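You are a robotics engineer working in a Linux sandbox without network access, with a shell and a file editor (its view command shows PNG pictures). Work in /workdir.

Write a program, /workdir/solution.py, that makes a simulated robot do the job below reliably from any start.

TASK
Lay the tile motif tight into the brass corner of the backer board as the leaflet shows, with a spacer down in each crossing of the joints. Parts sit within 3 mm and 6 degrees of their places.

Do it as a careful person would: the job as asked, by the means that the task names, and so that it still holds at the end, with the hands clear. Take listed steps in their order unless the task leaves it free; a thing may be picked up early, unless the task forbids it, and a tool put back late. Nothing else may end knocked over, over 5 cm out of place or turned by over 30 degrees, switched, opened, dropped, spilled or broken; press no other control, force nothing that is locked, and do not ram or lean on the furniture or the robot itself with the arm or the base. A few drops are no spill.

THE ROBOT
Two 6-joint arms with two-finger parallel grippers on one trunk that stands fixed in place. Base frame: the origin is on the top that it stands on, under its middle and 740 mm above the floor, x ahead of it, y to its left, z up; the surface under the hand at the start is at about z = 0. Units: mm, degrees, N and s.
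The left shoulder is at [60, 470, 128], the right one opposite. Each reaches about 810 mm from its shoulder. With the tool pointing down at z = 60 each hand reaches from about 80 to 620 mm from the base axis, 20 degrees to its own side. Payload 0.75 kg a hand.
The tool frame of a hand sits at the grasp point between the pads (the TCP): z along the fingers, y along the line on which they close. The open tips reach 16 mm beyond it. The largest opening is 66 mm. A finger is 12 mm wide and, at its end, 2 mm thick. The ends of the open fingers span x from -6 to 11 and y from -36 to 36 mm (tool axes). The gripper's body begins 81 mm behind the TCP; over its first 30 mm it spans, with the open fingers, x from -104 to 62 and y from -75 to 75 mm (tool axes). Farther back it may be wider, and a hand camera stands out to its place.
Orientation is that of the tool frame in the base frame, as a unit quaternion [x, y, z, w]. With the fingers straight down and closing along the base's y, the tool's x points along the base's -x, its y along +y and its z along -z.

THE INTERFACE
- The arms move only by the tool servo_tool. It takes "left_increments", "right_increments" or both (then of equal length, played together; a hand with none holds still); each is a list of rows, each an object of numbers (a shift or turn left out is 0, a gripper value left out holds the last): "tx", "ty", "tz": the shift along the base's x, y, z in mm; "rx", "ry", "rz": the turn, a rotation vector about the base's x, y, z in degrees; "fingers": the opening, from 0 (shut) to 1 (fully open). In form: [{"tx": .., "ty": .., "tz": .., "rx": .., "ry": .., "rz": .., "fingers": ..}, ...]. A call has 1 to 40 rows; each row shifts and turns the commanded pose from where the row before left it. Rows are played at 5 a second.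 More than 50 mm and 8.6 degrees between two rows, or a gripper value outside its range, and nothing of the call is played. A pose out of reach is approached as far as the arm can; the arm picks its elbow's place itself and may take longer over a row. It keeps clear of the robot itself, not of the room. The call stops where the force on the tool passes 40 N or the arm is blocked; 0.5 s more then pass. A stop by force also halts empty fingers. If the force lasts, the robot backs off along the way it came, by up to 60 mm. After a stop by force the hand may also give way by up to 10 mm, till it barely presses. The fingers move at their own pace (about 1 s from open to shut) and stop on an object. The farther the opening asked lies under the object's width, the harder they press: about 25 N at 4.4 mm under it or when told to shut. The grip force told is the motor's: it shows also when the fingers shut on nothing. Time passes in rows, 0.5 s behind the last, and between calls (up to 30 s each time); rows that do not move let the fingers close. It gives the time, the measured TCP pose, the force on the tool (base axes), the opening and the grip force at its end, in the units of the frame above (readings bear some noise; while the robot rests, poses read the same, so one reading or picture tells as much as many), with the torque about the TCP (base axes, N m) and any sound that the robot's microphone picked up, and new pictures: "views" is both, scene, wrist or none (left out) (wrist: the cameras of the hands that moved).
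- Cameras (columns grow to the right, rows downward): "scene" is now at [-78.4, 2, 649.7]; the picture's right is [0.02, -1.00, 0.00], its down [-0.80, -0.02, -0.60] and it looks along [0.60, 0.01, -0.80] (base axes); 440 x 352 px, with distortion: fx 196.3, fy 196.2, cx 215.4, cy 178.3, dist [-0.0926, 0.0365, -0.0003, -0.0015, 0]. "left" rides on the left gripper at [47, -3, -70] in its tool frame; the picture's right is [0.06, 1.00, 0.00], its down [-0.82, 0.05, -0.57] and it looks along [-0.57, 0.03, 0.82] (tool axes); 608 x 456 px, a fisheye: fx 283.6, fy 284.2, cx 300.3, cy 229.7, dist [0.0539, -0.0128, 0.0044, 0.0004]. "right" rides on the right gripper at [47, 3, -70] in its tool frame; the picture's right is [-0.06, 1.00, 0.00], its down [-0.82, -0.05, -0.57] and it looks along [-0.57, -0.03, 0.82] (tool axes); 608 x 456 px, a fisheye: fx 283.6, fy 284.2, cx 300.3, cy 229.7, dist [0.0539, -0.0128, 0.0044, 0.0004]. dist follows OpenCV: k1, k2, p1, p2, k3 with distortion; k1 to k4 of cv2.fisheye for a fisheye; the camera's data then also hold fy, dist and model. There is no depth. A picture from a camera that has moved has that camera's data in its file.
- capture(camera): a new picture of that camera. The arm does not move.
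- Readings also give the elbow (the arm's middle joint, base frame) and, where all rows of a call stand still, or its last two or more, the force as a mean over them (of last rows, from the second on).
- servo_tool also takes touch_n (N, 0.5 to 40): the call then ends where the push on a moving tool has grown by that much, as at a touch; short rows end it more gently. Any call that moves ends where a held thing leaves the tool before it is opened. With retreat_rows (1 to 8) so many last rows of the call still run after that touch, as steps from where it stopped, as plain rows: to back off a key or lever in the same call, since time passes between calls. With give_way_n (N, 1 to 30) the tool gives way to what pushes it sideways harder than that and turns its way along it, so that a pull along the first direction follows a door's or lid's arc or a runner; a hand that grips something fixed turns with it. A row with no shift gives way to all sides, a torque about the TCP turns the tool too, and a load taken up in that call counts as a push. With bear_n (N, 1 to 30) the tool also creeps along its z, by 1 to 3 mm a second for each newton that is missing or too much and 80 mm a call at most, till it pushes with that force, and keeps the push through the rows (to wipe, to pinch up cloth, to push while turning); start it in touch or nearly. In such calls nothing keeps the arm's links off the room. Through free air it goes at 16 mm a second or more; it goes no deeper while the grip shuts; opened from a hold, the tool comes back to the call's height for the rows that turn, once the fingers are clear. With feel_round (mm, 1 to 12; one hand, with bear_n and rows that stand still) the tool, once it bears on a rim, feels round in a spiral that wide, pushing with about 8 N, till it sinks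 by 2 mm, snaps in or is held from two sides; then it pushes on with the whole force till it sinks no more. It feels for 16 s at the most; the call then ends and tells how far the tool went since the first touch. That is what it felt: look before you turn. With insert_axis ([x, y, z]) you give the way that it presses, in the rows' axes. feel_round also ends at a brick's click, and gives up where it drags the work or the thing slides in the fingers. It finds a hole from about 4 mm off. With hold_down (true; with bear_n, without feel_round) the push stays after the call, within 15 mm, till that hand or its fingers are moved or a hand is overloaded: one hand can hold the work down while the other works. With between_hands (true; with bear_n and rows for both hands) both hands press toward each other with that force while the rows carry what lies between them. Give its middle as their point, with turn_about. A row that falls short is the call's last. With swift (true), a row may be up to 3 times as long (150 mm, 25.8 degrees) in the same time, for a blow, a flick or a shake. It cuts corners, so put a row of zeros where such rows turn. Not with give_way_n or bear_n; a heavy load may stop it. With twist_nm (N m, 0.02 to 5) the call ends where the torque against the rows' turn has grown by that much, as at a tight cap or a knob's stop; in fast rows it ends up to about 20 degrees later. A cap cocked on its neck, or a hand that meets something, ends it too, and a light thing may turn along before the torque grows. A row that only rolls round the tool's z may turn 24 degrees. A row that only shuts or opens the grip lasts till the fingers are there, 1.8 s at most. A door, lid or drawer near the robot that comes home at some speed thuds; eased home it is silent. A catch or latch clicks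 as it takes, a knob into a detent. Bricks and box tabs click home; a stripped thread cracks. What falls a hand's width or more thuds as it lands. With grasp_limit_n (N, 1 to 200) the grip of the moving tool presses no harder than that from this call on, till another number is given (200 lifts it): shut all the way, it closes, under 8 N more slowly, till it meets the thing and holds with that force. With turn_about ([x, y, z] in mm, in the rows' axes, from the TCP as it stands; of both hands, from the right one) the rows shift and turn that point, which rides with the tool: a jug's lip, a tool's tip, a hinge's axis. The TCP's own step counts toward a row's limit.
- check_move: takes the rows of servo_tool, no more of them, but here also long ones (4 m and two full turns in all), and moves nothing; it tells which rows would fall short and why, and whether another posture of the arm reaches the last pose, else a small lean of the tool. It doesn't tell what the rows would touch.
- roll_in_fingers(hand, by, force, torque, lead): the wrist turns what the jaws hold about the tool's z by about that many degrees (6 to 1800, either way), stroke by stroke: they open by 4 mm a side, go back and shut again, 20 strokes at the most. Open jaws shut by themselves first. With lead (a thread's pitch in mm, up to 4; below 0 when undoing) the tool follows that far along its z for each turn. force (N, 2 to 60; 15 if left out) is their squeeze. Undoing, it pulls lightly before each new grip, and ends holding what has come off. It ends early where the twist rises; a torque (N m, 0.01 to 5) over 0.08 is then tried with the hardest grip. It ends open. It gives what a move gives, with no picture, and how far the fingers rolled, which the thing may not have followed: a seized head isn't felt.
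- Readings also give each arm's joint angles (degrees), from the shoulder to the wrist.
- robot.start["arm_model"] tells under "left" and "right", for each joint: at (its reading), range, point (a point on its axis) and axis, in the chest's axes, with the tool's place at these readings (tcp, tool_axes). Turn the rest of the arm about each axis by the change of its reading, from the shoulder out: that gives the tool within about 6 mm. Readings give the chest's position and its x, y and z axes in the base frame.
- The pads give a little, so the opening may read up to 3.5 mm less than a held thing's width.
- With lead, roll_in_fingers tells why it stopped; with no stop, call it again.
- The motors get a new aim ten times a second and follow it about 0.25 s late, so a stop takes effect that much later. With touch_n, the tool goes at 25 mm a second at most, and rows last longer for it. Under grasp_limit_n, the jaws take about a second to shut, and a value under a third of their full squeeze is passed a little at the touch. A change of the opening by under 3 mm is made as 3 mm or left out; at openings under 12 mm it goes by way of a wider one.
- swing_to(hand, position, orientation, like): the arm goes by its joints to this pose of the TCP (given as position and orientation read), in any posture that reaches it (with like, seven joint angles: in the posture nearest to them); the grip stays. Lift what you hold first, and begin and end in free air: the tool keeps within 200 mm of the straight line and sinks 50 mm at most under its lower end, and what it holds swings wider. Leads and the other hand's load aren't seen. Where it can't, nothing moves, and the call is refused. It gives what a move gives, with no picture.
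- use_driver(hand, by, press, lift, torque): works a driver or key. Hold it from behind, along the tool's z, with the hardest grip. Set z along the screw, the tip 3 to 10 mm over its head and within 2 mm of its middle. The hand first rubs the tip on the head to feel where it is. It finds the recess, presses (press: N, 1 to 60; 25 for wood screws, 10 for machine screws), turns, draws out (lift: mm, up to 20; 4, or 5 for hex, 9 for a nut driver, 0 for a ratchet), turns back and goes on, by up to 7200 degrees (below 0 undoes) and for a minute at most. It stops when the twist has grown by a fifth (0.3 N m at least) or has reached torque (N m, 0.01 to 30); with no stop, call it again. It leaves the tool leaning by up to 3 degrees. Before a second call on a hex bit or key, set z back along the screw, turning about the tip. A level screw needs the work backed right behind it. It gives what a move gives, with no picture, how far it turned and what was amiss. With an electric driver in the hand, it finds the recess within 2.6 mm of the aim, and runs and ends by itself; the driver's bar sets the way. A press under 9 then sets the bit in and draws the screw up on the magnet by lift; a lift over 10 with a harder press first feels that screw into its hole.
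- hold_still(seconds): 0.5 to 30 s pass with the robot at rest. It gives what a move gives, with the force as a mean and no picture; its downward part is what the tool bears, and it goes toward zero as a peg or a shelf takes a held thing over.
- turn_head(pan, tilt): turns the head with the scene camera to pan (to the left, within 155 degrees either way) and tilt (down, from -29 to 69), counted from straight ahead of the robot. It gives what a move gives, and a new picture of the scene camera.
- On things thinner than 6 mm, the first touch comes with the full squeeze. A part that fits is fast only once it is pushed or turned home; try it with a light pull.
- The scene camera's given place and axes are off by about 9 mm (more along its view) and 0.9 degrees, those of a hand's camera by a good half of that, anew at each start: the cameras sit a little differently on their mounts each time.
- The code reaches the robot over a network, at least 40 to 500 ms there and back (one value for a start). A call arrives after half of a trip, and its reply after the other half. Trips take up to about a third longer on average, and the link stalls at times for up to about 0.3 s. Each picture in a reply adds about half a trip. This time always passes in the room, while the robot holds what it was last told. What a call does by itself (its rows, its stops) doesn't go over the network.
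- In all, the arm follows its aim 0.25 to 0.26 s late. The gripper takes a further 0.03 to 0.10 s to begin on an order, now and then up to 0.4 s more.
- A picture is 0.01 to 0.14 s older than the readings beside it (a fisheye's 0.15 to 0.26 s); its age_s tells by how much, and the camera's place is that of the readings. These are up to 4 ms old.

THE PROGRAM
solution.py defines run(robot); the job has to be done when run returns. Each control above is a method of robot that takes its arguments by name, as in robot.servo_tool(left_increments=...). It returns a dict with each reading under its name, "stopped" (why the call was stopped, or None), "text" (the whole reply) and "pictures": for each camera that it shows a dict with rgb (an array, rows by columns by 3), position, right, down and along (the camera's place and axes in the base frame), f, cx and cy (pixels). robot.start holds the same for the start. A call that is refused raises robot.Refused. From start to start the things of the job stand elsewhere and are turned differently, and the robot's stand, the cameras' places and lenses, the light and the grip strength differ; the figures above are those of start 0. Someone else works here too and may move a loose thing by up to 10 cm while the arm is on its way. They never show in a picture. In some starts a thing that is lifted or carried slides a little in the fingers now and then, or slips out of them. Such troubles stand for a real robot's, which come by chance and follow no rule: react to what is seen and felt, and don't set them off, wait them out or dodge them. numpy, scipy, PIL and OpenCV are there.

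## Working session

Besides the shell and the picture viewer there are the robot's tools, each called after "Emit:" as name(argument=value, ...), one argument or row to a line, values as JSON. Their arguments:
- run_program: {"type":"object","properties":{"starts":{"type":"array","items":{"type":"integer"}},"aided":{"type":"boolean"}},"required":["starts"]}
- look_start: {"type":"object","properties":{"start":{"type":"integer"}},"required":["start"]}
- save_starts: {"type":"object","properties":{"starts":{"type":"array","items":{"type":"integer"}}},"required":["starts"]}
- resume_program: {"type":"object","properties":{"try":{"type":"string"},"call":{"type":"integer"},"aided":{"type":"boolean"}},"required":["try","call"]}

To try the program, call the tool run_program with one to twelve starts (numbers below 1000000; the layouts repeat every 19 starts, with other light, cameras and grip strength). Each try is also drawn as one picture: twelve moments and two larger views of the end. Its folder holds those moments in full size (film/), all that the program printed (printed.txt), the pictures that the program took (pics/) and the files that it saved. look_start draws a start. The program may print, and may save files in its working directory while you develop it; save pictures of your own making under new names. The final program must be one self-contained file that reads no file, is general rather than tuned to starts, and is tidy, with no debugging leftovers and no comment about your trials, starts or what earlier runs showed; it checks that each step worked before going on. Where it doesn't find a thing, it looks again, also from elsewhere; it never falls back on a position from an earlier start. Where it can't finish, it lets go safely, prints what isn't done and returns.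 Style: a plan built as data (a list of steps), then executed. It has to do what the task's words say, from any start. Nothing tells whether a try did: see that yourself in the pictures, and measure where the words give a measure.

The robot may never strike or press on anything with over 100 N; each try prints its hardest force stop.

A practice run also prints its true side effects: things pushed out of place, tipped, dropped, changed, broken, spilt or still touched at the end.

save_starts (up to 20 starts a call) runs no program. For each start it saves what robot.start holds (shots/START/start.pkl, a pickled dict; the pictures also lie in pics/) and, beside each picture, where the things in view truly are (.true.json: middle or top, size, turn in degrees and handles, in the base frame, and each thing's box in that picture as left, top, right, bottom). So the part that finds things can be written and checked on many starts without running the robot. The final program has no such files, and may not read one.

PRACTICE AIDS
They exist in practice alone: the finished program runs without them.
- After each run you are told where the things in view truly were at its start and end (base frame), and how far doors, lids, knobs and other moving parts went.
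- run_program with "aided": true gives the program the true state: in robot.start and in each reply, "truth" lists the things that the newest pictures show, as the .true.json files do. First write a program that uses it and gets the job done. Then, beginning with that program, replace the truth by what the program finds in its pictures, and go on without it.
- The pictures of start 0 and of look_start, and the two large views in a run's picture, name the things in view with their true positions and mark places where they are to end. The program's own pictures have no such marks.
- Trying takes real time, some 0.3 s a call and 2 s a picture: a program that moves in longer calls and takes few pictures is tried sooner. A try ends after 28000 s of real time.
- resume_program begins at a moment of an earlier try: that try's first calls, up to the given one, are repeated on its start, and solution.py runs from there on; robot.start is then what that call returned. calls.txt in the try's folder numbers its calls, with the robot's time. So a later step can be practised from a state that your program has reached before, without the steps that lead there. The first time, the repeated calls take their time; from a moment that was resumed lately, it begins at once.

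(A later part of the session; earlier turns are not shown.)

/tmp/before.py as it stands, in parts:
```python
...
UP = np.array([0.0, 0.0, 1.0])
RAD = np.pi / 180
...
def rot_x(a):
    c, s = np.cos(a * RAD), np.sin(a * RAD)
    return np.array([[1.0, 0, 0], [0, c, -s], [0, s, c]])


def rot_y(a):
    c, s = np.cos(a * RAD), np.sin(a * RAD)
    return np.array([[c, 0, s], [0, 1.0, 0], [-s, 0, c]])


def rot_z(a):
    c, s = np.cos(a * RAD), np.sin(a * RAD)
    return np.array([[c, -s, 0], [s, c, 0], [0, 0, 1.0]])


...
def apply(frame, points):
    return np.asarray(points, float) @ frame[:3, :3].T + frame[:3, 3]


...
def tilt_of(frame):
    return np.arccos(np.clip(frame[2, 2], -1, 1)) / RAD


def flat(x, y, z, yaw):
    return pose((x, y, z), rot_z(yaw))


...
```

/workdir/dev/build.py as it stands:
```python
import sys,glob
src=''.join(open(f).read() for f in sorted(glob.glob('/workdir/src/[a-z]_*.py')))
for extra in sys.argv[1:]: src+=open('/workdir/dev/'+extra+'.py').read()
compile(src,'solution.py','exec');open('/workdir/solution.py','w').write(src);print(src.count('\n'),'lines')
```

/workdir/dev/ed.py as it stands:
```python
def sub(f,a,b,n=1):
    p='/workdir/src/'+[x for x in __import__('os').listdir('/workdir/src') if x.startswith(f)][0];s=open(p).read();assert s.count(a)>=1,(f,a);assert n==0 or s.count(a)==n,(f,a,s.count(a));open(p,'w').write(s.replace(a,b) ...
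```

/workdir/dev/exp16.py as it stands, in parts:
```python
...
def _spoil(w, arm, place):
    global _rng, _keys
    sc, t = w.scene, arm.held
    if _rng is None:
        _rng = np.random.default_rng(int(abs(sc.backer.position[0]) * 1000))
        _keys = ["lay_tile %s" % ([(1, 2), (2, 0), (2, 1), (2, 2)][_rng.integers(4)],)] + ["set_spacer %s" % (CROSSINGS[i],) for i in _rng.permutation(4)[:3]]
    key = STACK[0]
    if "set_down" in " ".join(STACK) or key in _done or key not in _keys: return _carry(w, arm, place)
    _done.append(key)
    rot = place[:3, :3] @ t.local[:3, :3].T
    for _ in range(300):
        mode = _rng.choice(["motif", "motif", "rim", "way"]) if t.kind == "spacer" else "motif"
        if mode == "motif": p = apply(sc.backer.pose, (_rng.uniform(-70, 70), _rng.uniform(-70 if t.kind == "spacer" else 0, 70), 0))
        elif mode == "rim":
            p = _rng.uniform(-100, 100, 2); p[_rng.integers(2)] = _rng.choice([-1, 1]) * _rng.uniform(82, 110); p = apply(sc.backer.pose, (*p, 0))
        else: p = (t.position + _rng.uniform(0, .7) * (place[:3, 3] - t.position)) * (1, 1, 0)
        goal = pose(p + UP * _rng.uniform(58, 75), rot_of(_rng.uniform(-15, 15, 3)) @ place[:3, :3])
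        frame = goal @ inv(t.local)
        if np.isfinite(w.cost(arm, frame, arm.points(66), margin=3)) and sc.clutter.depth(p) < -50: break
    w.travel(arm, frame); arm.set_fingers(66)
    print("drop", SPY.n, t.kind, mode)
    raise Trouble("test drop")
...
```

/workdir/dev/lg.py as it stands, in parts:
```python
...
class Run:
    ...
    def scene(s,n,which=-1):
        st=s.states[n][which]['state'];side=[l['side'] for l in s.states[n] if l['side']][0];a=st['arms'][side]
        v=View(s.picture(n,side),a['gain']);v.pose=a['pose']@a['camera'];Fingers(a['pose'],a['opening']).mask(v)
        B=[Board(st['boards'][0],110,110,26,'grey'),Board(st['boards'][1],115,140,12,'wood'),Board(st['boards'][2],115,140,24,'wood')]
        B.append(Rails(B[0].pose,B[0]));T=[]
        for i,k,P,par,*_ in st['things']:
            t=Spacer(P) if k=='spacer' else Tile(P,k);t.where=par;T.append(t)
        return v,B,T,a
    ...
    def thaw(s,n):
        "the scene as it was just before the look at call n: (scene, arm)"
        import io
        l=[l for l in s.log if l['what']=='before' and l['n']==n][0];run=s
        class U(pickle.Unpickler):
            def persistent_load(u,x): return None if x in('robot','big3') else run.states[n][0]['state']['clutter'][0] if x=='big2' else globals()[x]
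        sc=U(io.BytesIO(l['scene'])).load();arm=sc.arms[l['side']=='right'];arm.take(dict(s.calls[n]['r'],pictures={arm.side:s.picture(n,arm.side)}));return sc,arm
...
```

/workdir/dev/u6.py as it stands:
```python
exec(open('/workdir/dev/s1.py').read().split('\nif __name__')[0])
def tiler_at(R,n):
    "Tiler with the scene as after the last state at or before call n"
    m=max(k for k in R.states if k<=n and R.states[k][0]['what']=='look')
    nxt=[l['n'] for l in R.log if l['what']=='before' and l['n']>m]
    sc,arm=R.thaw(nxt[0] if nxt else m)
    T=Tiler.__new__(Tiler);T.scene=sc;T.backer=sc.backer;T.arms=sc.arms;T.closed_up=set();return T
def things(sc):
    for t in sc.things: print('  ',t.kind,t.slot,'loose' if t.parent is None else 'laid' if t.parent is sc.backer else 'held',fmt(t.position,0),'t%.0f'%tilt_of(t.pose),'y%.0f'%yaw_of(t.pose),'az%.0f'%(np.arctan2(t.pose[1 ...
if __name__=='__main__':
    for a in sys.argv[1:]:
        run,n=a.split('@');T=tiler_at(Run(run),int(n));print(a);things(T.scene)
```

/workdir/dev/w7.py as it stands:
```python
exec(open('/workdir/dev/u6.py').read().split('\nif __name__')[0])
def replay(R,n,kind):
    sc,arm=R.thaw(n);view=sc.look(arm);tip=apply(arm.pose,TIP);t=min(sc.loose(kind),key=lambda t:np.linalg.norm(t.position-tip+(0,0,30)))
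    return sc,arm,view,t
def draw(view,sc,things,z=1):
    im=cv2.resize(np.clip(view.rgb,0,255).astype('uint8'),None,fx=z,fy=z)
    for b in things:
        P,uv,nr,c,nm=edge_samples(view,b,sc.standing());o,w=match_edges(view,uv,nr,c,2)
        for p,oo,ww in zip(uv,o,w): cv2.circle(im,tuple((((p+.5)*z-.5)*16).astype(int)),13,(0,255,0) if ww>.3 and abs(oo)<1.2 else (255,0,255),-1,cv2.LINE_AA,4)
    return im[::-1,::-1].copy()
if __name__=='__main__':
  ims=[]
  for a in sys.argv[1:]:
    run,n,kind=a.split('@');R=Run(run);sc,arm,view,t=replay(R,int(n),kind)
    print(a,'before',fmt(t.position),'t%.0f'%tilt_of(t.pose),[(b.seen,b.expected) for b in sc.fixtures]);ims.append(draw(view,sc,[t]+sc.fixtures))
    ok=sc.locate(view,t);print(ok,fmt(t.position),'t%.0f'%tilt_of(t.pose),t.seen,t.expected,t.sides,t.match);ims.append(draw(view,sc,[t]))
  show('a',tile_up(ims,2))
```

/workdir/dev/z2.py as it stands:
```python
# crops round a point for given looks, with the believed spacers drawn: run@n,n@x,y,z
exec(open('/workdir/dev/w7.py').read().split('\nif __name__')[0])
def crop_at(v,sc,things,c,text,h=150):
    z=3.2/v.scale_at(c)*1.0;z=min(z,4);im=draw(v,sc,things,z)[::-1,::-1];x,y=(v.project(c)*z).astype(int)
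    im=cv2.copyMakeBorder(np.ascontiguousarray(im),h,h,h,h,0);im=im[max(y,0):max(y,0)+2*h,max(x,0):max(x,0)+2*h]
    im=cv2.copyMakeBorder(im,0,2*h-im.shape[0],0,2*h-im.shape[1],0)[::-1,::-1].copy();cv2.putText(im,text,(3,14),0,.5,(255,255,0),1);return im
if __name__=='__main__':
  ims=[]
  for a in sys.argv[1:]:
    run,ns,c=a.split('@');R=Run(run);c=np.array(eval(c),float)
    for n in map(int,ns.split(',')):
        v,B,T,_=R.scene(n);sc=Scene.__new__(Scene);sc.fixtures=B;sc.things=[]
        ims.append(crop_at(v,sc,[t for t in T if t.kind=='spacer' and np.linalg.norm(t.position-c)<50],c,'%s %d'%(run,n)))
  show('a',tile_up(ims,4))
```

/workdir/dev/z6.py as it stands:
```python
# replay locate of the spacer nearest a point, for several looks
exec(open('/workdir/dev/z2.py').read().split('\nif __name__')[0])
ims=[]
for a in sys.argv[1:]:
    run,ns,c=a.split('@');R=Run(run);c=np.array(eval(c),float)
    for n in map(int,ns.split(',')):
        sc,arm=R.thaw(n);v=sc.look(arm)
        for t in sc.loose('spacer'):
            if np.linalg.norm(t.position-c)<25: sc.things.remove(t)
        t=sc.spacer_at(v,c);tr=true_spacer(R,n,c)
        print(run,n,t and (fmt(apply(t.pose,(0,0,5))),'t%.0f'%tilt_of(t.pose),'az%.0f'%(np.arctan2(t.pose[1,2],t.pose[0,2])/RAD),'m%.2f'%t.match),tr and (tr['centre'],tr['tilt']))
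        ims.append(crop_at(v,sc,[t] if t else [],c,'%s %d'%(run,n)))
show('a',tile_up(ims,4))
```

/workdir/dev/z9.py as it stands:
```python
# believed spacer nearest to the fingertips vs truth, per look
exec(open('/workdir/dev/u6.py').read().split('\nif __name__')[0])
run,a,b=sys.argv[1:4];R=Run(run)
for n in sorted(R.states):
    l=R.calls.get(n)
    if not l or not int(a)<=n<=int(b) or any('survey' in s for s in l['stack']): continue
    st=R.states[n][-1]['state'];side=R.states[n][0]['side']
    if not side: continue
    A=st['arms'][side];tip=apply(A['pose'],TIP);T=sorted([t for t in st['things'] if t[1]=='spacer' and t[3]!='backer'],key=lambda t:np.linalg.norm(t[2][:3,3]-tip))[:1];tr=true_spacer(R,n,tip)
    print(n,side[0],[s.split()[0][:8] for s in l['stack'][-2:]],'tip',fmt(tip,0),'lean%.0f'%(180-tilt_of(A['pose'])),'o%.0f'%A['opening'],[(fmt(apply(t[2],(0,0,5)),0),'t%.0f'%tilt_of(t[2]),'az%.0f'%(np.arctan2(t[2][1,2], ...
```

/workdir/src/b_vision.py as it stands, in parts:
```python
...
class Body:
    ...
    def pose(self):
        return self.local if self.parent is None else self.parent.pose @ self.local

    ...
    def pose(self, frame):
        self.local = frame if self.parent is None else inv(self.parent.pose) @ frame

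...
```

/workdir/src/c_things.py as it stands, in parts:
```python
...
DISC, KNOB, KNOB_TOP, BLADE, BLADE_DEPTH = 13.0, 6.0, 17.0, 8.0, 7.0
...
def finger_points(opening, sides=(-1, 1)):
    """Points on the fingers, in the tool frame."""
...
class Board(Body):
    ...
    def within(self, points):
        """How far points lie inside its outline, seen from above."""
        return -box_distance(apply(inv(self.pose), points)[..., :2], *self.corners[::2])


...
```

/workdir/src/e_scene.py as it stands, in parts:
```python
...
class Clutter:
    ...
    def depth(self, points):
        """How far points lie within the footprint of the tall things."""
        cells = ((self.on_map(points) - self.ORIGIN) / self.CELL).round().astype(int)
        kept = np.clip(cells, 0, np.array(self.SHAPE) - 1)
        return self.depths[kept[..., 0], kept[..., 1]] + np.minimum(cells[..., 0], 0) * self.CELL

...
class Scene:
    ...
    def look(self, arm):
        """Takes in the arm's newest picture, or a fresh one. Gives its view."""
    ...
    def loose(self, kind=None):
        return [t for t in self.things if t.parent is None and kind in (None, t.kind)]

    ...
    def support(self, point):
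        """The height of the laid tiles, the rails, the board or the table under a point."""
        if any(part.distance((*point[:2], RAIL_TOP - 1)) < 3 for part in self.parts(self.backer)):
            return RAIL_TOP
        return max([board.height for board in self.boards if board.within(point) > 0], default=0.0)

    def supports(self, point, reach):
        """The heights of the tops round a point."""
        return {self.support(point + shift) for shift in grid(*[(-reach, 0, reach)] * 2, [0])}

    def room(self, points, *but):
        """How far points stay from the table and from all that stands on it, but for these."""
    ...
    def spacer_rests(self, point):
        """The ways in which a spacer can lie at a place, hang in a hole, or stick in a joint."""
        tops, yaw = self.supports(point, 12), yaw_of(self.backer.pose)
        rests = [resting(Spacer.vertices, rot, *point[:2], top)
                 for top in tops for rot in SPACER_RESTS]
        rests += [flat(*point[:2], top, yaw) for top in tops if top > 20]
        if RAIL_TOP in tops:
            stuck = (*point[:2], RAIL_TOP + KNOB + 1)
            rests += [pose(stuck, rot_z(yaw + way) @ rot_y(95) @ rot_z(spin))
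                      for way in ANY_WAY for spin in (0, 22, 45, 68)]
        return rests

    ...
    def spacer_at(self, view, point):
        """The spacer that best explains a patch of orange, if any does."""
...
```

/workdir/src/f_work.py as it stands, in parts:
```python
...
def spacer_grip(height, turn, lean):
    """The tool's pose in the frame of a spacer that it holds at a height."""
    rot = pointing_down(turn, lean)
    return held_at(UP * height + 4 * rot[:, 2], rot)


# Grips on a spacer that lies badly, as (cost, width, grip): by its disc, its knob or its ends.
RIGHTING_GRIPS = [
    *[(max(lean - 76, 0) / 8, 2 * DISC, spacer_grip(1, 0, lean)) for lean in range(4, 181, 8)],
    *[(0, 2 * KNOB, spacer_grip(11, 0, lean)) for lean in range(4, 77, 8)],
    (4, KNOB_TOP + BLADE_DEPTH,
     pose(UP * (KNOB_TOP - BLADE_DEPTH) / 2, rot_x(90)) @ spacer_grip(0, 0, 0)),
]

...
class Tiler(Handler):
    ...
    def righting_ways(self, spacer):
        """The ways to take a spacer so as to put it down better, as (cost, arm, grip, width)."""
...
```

```bash
cd /workdir && python3 dev/z9.py 018:95 286 362 | cut -c1-170| head -12; echo; python3 dev/z9.py 018:95 420 500 | cut -c1-170; echo; python3 dev/z9.py 018:92 360 410 | cut -c1-170; python3 dev/z2.py '018:87@305,324,343@356,-100,22' '018:95@297@300,-145,20' '018:95@438,439@266,-145,10' '018:92@365@493,-165,10' '018:92@401@493,-165,10' 2>&1 | tail -1
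```

```text
296 l ['travel', 'cruise'] tip (285 -129 57) lean40 o36 [('(286 -148 29)', 't3', 'az172', 'm0.88')] ('(286 -142 22)', 172)
297 l ['fetch_sp', 'take_spa'] tip (285 -141 42) lean40 o21 [('(364 -220 34)', 't116', 'az-59', 'm0.93')] ('(286 -142 22)', 172)
309 l ['travel', 'cruise'] tip (267 -131 66) lean39 o36 [('(270 -137 36)', 't117', 'az-147', 'm0.87')] ('(286 -142 22)', 172)
311 r ['travel', 'cruise'] tip (265 -147 88) lean15 o66 [('(286 -147 31)', 't2', 'az-125', 'm0.87')] ('(286 -142 22)', 172)
312 r ['travel', 'cruise'] tip (387 -248 65) lean40 o36 [('(364 -220 34)', 't116', 'az-59', 'm0.93')] ('(367 -219 29)', 0)
313 r ['fetch_sp', 'take_spa'] tip (373 -227 42) lean40 o21 [('(364 -220 34)', 't116', 'az-59', 'm0.93')] ('(367 -219 29)', 0)
316 r ['take_spa', 'close_on'] tip (365 -220 60) lean40 o11 [('(367 -221 58)', 't1', 'az-166', 'm0.97')] ('(366 -218 58)', 0)
317 r ['travel', 'cruise'] tip (273 -53 73) lean40 o11 [('(275 -54 71)', 't0', 'az-151', 'm0.94')] ('(274 -51 70)', 0)
318 r ['sink', 'lower'] tip (274 -54 52) lean40 o11 [('(276 -55 50)', 't0', 'az-111', 'm0.89')] ('(275 -52 49)', 1)
319 r ['set_spac', 'sink'] tip (274 -53 44) lean40 o11 [('(276 -54 42)', 't0', 'az-89', 'm0.93')] ('(275 -51 41)', 1)
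321 r ['set_spac', 'let_go'] tip (272 -54 65) lean40 o22 [('(286 -147 31)', 't2', 'az-125', 'm0.87')] ('(275 -51 41)', 0)
322 r ['travel', 'cruise'] tip (303 -147 60) lean39 o36 [('(364 -220 34)', 't116', 'az-59', 'm0.93')] ('(286 -142 22)', 172)

420 r ['travel', 'cruise'] tip (327 -203 72) lean4 o38 [('(331 -199 37)', 't43', 'az-154', 'm0.95')] ('(330 -196 37)', 44)
421 r ['fetch_sp', 'take_spa'] tip (328 -201 51) lean5 o20 [('(331 -199 37)', 't43', 'az-154', 'm0.95')] ('(330 -196 37)', 44)
424 r ['take_spa', 'close_on'] tip (327 -198 67) lean5 o11 [('(331 -197 68)', 't44', 'az-153', 'm0.97')] ('(329 -194 67)', 44)
425 r ['travel', 'cruise'] tip (324 4 71) lean41 o11 [('(326 2 69)', 't0', 'az-45', 'm0.94')] ('(326 5 69)', 1)
426 r ['sink', 'lower'] tip (327 4 53) lean41 o11 [('(329 1 51)', 't0', 'az67', 'm0.88')] ('(329 4 50)', 0)
427 r ['set_spac', 'sink'] tip (325 4 43) lean41 o11 [('(328 1 41)', 't1', 'az-138', 'm0.88')] ('(328 4 41)', 1)
429 r ['set_spac', 'let_go'] tip (323 4 66) lean41 o22 [('(268 -148 11)', 't117', 'az51', 'm0.73')] ('(327 4 41)', 0)
430 r ['travel', 'cruise'] tip (273 -152 59) lean15 o66 [('(268 -149 11)', 't117', 'az51', 'm0.73')] ('(267 -146 10)', 117)
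431 r ['travel', 'cruise'] tip (246 -155 34) lean37 o50 [('(267 -149 10)', 't117', 'az51', 'm0.73')] ('(267 -146 10)', 117)
432 r ['fetch_sp', 'take_spa'] tip (258 -153 21) lean37 o35 [('(268 -149 11)', 't117', 'az51', 'm0.73')] ('(267 -146 10)', 117)
452 r ['travel', 'cruise'] tip (277 -152 61) lean15 o66 [('(267 -149 10)', 't117', 'az46', 'm0.73')] ('(266 -145 10)', 116)
453 r ['travel', 'cruise'] tip (244 -157 34) lean38 o50 [('(266 -149 11)', 't116', 'az44', 'm0.73')] ('(266 -145 10)', 116)
454 r ['fetch_sp', 'take_spa'] tip (254 -152 20) lean39 o34 [('(266 -148 10)', 't116', 'az45', 'm0.73')] ('(266 -145 10)', 116)
472 r ['travel', 'cruise'] tip (273 -150 60) lean15 o66 [('(266 -149 10)', 't117', 'az46', 'm0.73')] ('(266 -145 10)', 116)
473 r ['travel', 'cruise'] tip (247 -150 36) lean32 o50 [('(266 -148 11)', 't116', 'az46', 'm0.73')] ('(266 -145 10)', 116)
474 r ['fetch_sp', 'take_spa'] tip (258 -151 21) lean33 o35 [('(266 -148 10)', 't117', 'az46', 'm0.73')] ('(266 -145 10)', 116)
494 r ['travel', 'cruise'] tip (274 -153 60) lean15 o66 [('(266 -149 10)', 't117', 'az46', 'm0.73')] ('(266 -145 10)', 116)
495 r ['travel', 'cruise'] tip (253 -149 40) lean21 o50 [('(266 -148 10)', 't117', 'az45', 'm0.73')] ('(266 -145 10)', 116)
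496 r ['fetch_sp', 'take_spa'] tip (260 -150 23) lean21 o35 [('(266 -148 10)', 't117', 'az46', 'm0.73')] ('(266 -145 10)', 116)

360 r ['sink', 'lower'] tip (323 6 50) lean40 o11 [('(320 5 49)', 't0', 'az115', 'm0.87')] ('(320 7 49)', 1)
361 r ['sink', 'lower'] tip (324 7 51) lean40 o11 [('(321 5 50)', 't0', 'az-98', 'm0.87')] ('(322 7 50)', 1)
362 r ['set_spac', 'sink'] tip (324 7 42) lean40 o11 [('(322 5 42)', 't0', 'az-135', 'm0.96')] ('(322 7 41)', 1)
364 r ['set_spac', 'let_go'] tip (325 7 64) lean40 o22 [('(493 -168 10)', 't118', 'az-138', 'm0.80')] ('(322 7 41)', 0)
365 r ['travel', 'cruise'] tip (482 -166 61) lean15 o66 [('(493 -168 10)', 't118', 'az-138', 'm0.80')] ('(493 -165 10)', 116)
377 r ['travel', 'cruise'] tip (481 -186 95) lean15 o66 [('(492 -168 10)', 't115', 'az-140', 'm0.80')] ('(493 -165 10)', 116)
388 r ['travel', 'cruise'] tip (471 -155 95) lean15 o66 [('(492 -168 10)', 't117', 'az-138', 'm0.80')] ('(493 -165 10)', 116)
399 r ['travel', 'cruise'] tip (476 -176 100) lean15 o66 [('(492 -168 10)', 't116', 'az-140', 'm0.80')] ('(493 -165 10)', 116)
400 r ['travel', 'cruise'] tip (481 -159 37) lean34 o50 [('(492 -168 10)', 't116', 'az-140', 'm0.80')] ('(493 -165 10)', 116)
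401 r ['fetch_sp', 'take_spa'] tip (491 -162 20) lean34 o35 [('(492 -168 10)', 't116', 'az-140', 'm0.80')] ('(493 -165 10)', 116)
KeyError: 438
```

```bash
cd /workdir && python3 dev/z2.py '018:87@305,343@356,-100,22' '018:95@297,311@286,-142,22' '018:95@430,432@266,-145,10' '018:92@365,401@493,-165,10'; python3 dev/lg.py tr 018:95 432 441 | cut -c1-120;  python3 dev/lg.py tr 018:92 401 409 | cut -c1-120
```

```text
432 r take_spac r4 o34.6 g0 F(-1 0 5) tip(46.9 125.9 20.9) B67/79 sp/l(40.5 125.2 12.8) y-20.0 t116.8 24/31 m0.73
433 r close_on r6 o33.3 g0 F(-13 -18 20) 
434 r close_on r4 o33.5 g0 F(-12 -18 18) 
435 r close_on r4 o33.5 g0 F(-13 -19 19) 
436 r close_on r4 o33.5 g0 F(-12 -19 19) 
437 r close_on r4 o33.5 g0 F(-13 -17 18) 
438 r close_on r4 o33.8 g0 F(-6 -5 15) 
439 r close_on r3 o33.5 g0 F(-10 -17 15) 
440 r close_on r3 o33.5 g0 F(-10 -18 16) tip(38.6 123.4 13.5) B67/79 sp/l(40.5 125.2 12.8) y-20.0 t116.8 24/31 m0.73
   !! the fingers do not get down round a spacer part
441 r free_hand r5 o34.8 g0 F(0 -0 -4) 
401 r take_spac r4 o34.8 g0 F(-6 -5 1) tip(131.0 150.9 20.4) B15/22 sp/l(134.0 155.8 12.4) y-13.2 t115.8 19/29 m0.80
402 r close_on r5 o34.4 g0 F(-0 2 6) 
403 r close_on r3 o34.0 g0 F(4 6 9) 
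404 r close_on r3 o34.0 g0 F(4 6 8) 
405 r close_on r3 o34.0 g0 F(4 6 8) 
406 r close_on r3 o34.4 g0 F(8 10 6) 
407 r close_on r3 o34.6 g0 F(10 11 6) 
408 r close_on r3 o34.6 g0 F(8 10 5) 
409 r close_on r3 o34.4 g0 F(-4 -6 5) tip(135.7 158.4 12.0) B15/22 sp/l(134.0 155.8 12.4) y-13.2 t115.8 19/29 m0.80
   !! the fingers do not get down round a spacer part
```

View /workdir/view/a.png

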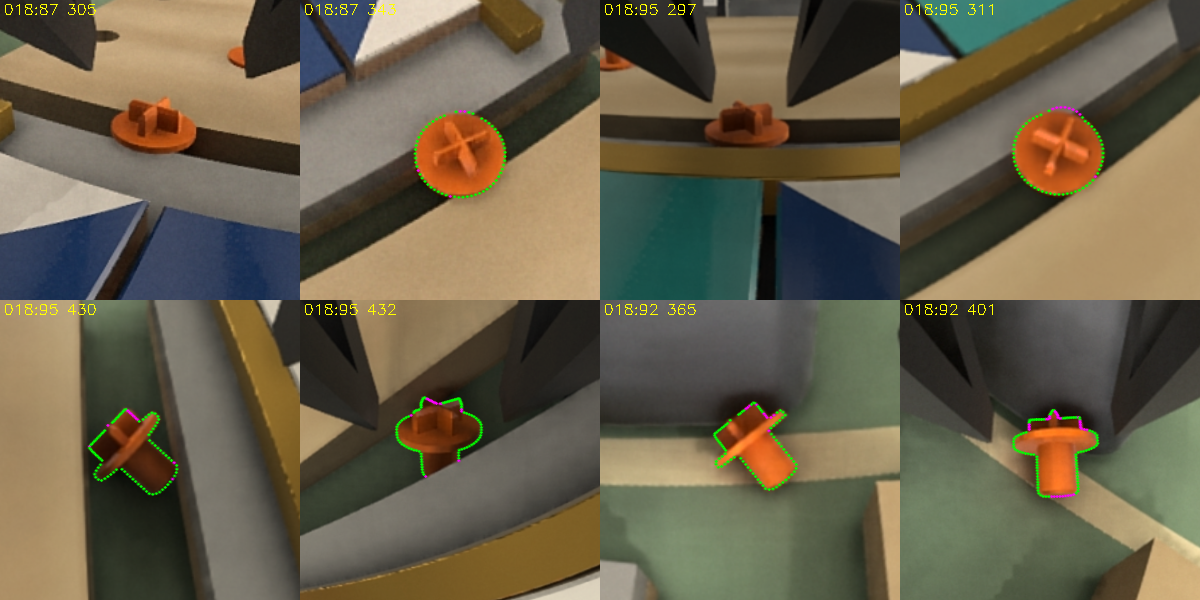

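```bash
cd /workdir && cat > /tmp/e6.py <<'E'
exec(open('/workdir/dev/ed.py').read())
sub('e','''        """The ways in which a spacer can lie at a place, hang in a hole, or stick in a joint."""
''','''        """The ways in which a spacer can lie at a place, hang in a gap, or stick in a joint."""
''')
sub('e','''        rests += [flat(*point[:2], top, yaw) for top in tops if top > 20]
''','''        rests += [flat(*point[:2], top, yaw) for top in tops if top > 20]
        rests += [pose((*point[:2], top + 2), rot_x(180) @ rot_z(spin))
                  for top in self.supports(point, DISC + 5) if top > 20 for spin in (0, 30, 60)]
''')
sub('f','''# Grips on a spacer that lies badly, as (cost, width, grip): by its disc, its knob or its ends.
''','''# Grips on a spacer that lies badly, as (cost, width, grip): by its disc, its knob or its cross,
# or from end to end, and also askew, where there is no room for the fingers otherwise.
''')
sub('f','''    (4, KNOB_TOP + BLADE_DEPTH,
     pose(UP * (KNOB_TOP - BLADE_DEPTH) / 2, rot_x(90)) @ spacer_grip(0, 0, 0)),
''','''    *[(lean / 15, 2 * BLADE - 1, spacer_grip(-5.5, 0, lean)) for lean in range(140, 181, 8)],
    *[(3, 2 * DISC - 1, pose(UP * 4, rot_y(90) @ rot_z(askew)) @ spacer_grip(0, 0, lean))
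      for askew in (-90, -60, -35, 35, 60) for lean in (-30, 0, 30)],
''')
E
python3 /tmp/e6.py; python3 dev/z6.py '018:87@305,324,343@356,-100,22' '018:95@296,297,311@286,-142,22'; cat > dev/z7.py <<'E'
exec(open('/workdir/dev/u6.py').read().split('\nif __name__')[0])
import time
def ways(w,s):
    t=time.time();W=sorted(w.righting_ways(s),key=lambda x:x[0]);print(fmt(s.position),'t%.0f'%tilt_of(s.pose),'%.1fs'%(time.time()-t))
    for wd in (12,15,25,26):
        for c,a,g,_ in [x for x in W if x[3]==wd and np.isfinite(x[0])][:1]:
            f=s.pose@g;P=apply(f,finger_points(wd+8));print('    w',wd,'cost %.1f'%c,a.side,'lean %.0f'%(180-tilt_of(f)),'askew %.0f'%(np.arcsin(g[2,1])/RAD),'room %.1f'%w.scene.room(P,s),'high room %.1f'%w.scene.room(P[P[:,2]>P[:,2].min()+8],s),'tip z %.1f'%P[:,2].min())
for run,n,c in(('017:84',391,(367,-98,10)),('018:87',305,(356,-100,22)),('018:95',297,(286,-142,22)),('018:95',430,(266,-145,10)),('018:92',365,(493,-165,10)),('017:86',467,(322,-18,45)),('017:89',457,(347,-70,10))):
    R=Run(run);n=min((k for k in R.states if R.states[k][0]['what']=='look'),key=lambda k:abs(k-n));w=tiler_at(R,n);sc,arm=R.thaw(n);v=sc.look(arm);old=None
    for t in sc.loose('spacer'):
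        if np.linalg.norm(t.position-c)<25: sc.things.remove(t);old=t
    s=sc.spacer_at(v,np.array(c,float)) or old;sc.things.append(s);w.scene=sc;w.arms=sc.arms;w.backer=sc.backer;print(run,end=' ');ways(w,s)
E
python3 dev/z7.py
```

```text
018:87 305 ('(356.1 -104.0 22.6)', 't176', 'az78', 'm0.83') ([356.0, -100.0, 22.0], 175)
018:87 324 ('(356.0 -104.2 22.6)', 't176', 'az97', 'm0.90') ([356.0, -100.0, 22.0], 175)
018:87 343 ('(353.7 -107.9 37.9)', 't0', 'az132', 'm0.89') ([356.0, -100.0, 22.0], 175)
018:95 296 ('(286.1 -144.9 22.6)', 't175', 'az95', 'm0.93') ([286.0, -142.0, 22.0], 172)
018:95 297 ('(286.7 -144.4 22.7)', 't174', 'az98', 'm0.90') ([286.0, -142.0, 22.0], 172)
018:95 311 ('(282.9 -149.4 37.9)', 't2', 'az-78', 'm0.89') ([286.0, -142.0, 22.0], 172)
017:84 (359.5 -97.6 12.5) t115 1.3s
    w 15 cost 13.1 left lean 28 askew 0 room -1.3 high room -1.3 tip z 5.9
    w 25 cost 6.3 right lean 17 askew -60 room -0.0 high room -0.0 tip z 1.6
018:87 (356.0 -104.4 27.6) t176 2.7s
    w 15 cost 10.0 left lean 36 askew 0 room 5.7 high room 8.8 tip z 26.7
    w 26 cost 9.8 left lean 36 askew 0 room 0.9 high room 2.3 tip z 20.1
018:95 (286.8 -144.9 27.7) t174 3.1s
    w 15 cost 9.8 left lean 34 askew 0 room 3.5 high room 9.3 tip z 27.0
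    w 26 cost 10.5 left lean 34 askew 0 room -0.2 high room 2.8 tip z 20.3
018:95 (265.4 -152.5 12.9) t117 1.3s
    w 15 cost 14.5 right lean 38 askew 0 room -1.5 high room -1.5 tip z 3.7
    w 25 cost 3.2 right lean 3 askew 35 room 2.6 high room 2.6 tip z 6.5
    w 26 cost 14.6 right lean 32 askew 0 room -3.4 high room -3.4 tip z -0.6
018:92 (495.9 -164.9 12.4) t118 0.7s
    w 25 cost 4.2 right lean 30 askew -35 room 2.2 high room 3.5 tip z 2.2
017:86 (323.1 -12.9 48.5) t117 1.7s
    w 15 cost 9.8 right lean 23 askew 0 room 8.4 high room 8.5 tip z 44.8
    w 25 cost 3.1 right lean 5 askew 35 room 5.5 high room 5.9 tip z 41.9
    w 26 cost 5.9 right lean 18 askew 0 room -1.1 high room -1.0 tip z 41.9
017:89 (345.4 -64.2 12.3) t117 1.3s
    w 15 cost 9.6 right lean 23 askew 0 room 7.2 high room 7.2 tip z 9.0
    w 25 cost 3.0 right lean 4 askew -35 room 4.3 high room 4.3 tip z 6.1
    w 26 cost 8.1 right lean 31 askew 0 room -3.0 high room -3.0 tip z 1.0
```

```bash
cd /workdir && cat > /tmp/e7.py <<'E'
exec(open('/workdir/dev/ed.py').read())
sub('f','''    *[(3, 2 * DISC - 1, pose''','''    *[(5, 2 * DISC - 1, pose''')
E
python3 /tmp/e7.py; python3 - <<'E'
s=open('/workdir/dev/exp16.py').read()
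s=s.replace('''mode = _rng.choice(["motif", "motif", "rim", "way"])''','''mode = _rng.choice(["gap", "gap", "gap", "far", "motif"])''')
s=s.replace('''        elif mode == "rim":''','''        elif mode == "far":
            p = np.array([_rng.uniform(440, 490), _rng.uniform(-330, -100), 0])
            if sc.support(p) > 0: continue
        elif mode == "gap":
            for _ in range(3000):
                p = np.array([_rng.uniform(220, 450), _rng.uniform(-250, 50), 0]); a, b = sc.backer.within(p), sc.boards[2].within(p)
                if max(a, b) < 0 and a + b > -75 and abs(a - b) < 20: break
        elif mode == "rim":''')
s=s.replace("_rng.uniform(58, 75)","_rng.uniform(55, 68)").replace("sc.clutter.depth(p) < -50","sc.clutter.depth(p) < -35").replace("[(1, 2), (2, 0), (2, 1), (2, 2)]","[(2, 2), (2, 0), (2, 1), (2, 2)]")
open('/workdir/dev/exp19.py','w').write(s)
E
for n in 0 5; do timeout 250 python3 dev/mock.py $n 2>&1 | tail -2 & done; wait; python3 dev/build.py harness exp19; cp -r src old/src_019
```

```text
0 sim 592 s, 304 calls, 190 pics, cpu 13 rc0 rt0 lc29 rb0 ly0 lb0 lc0 lt0 lc0 rs0 rs0 rs54 rs54
5 sim 643 s, 326 calls, 205 pics, cpu 19 lc0 lt15 rc0 lb0 ly0 rb0 lc0 rt0 lc18 rs0 rs0 rs0 rs180 rs116 rs54
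2548 lines
```

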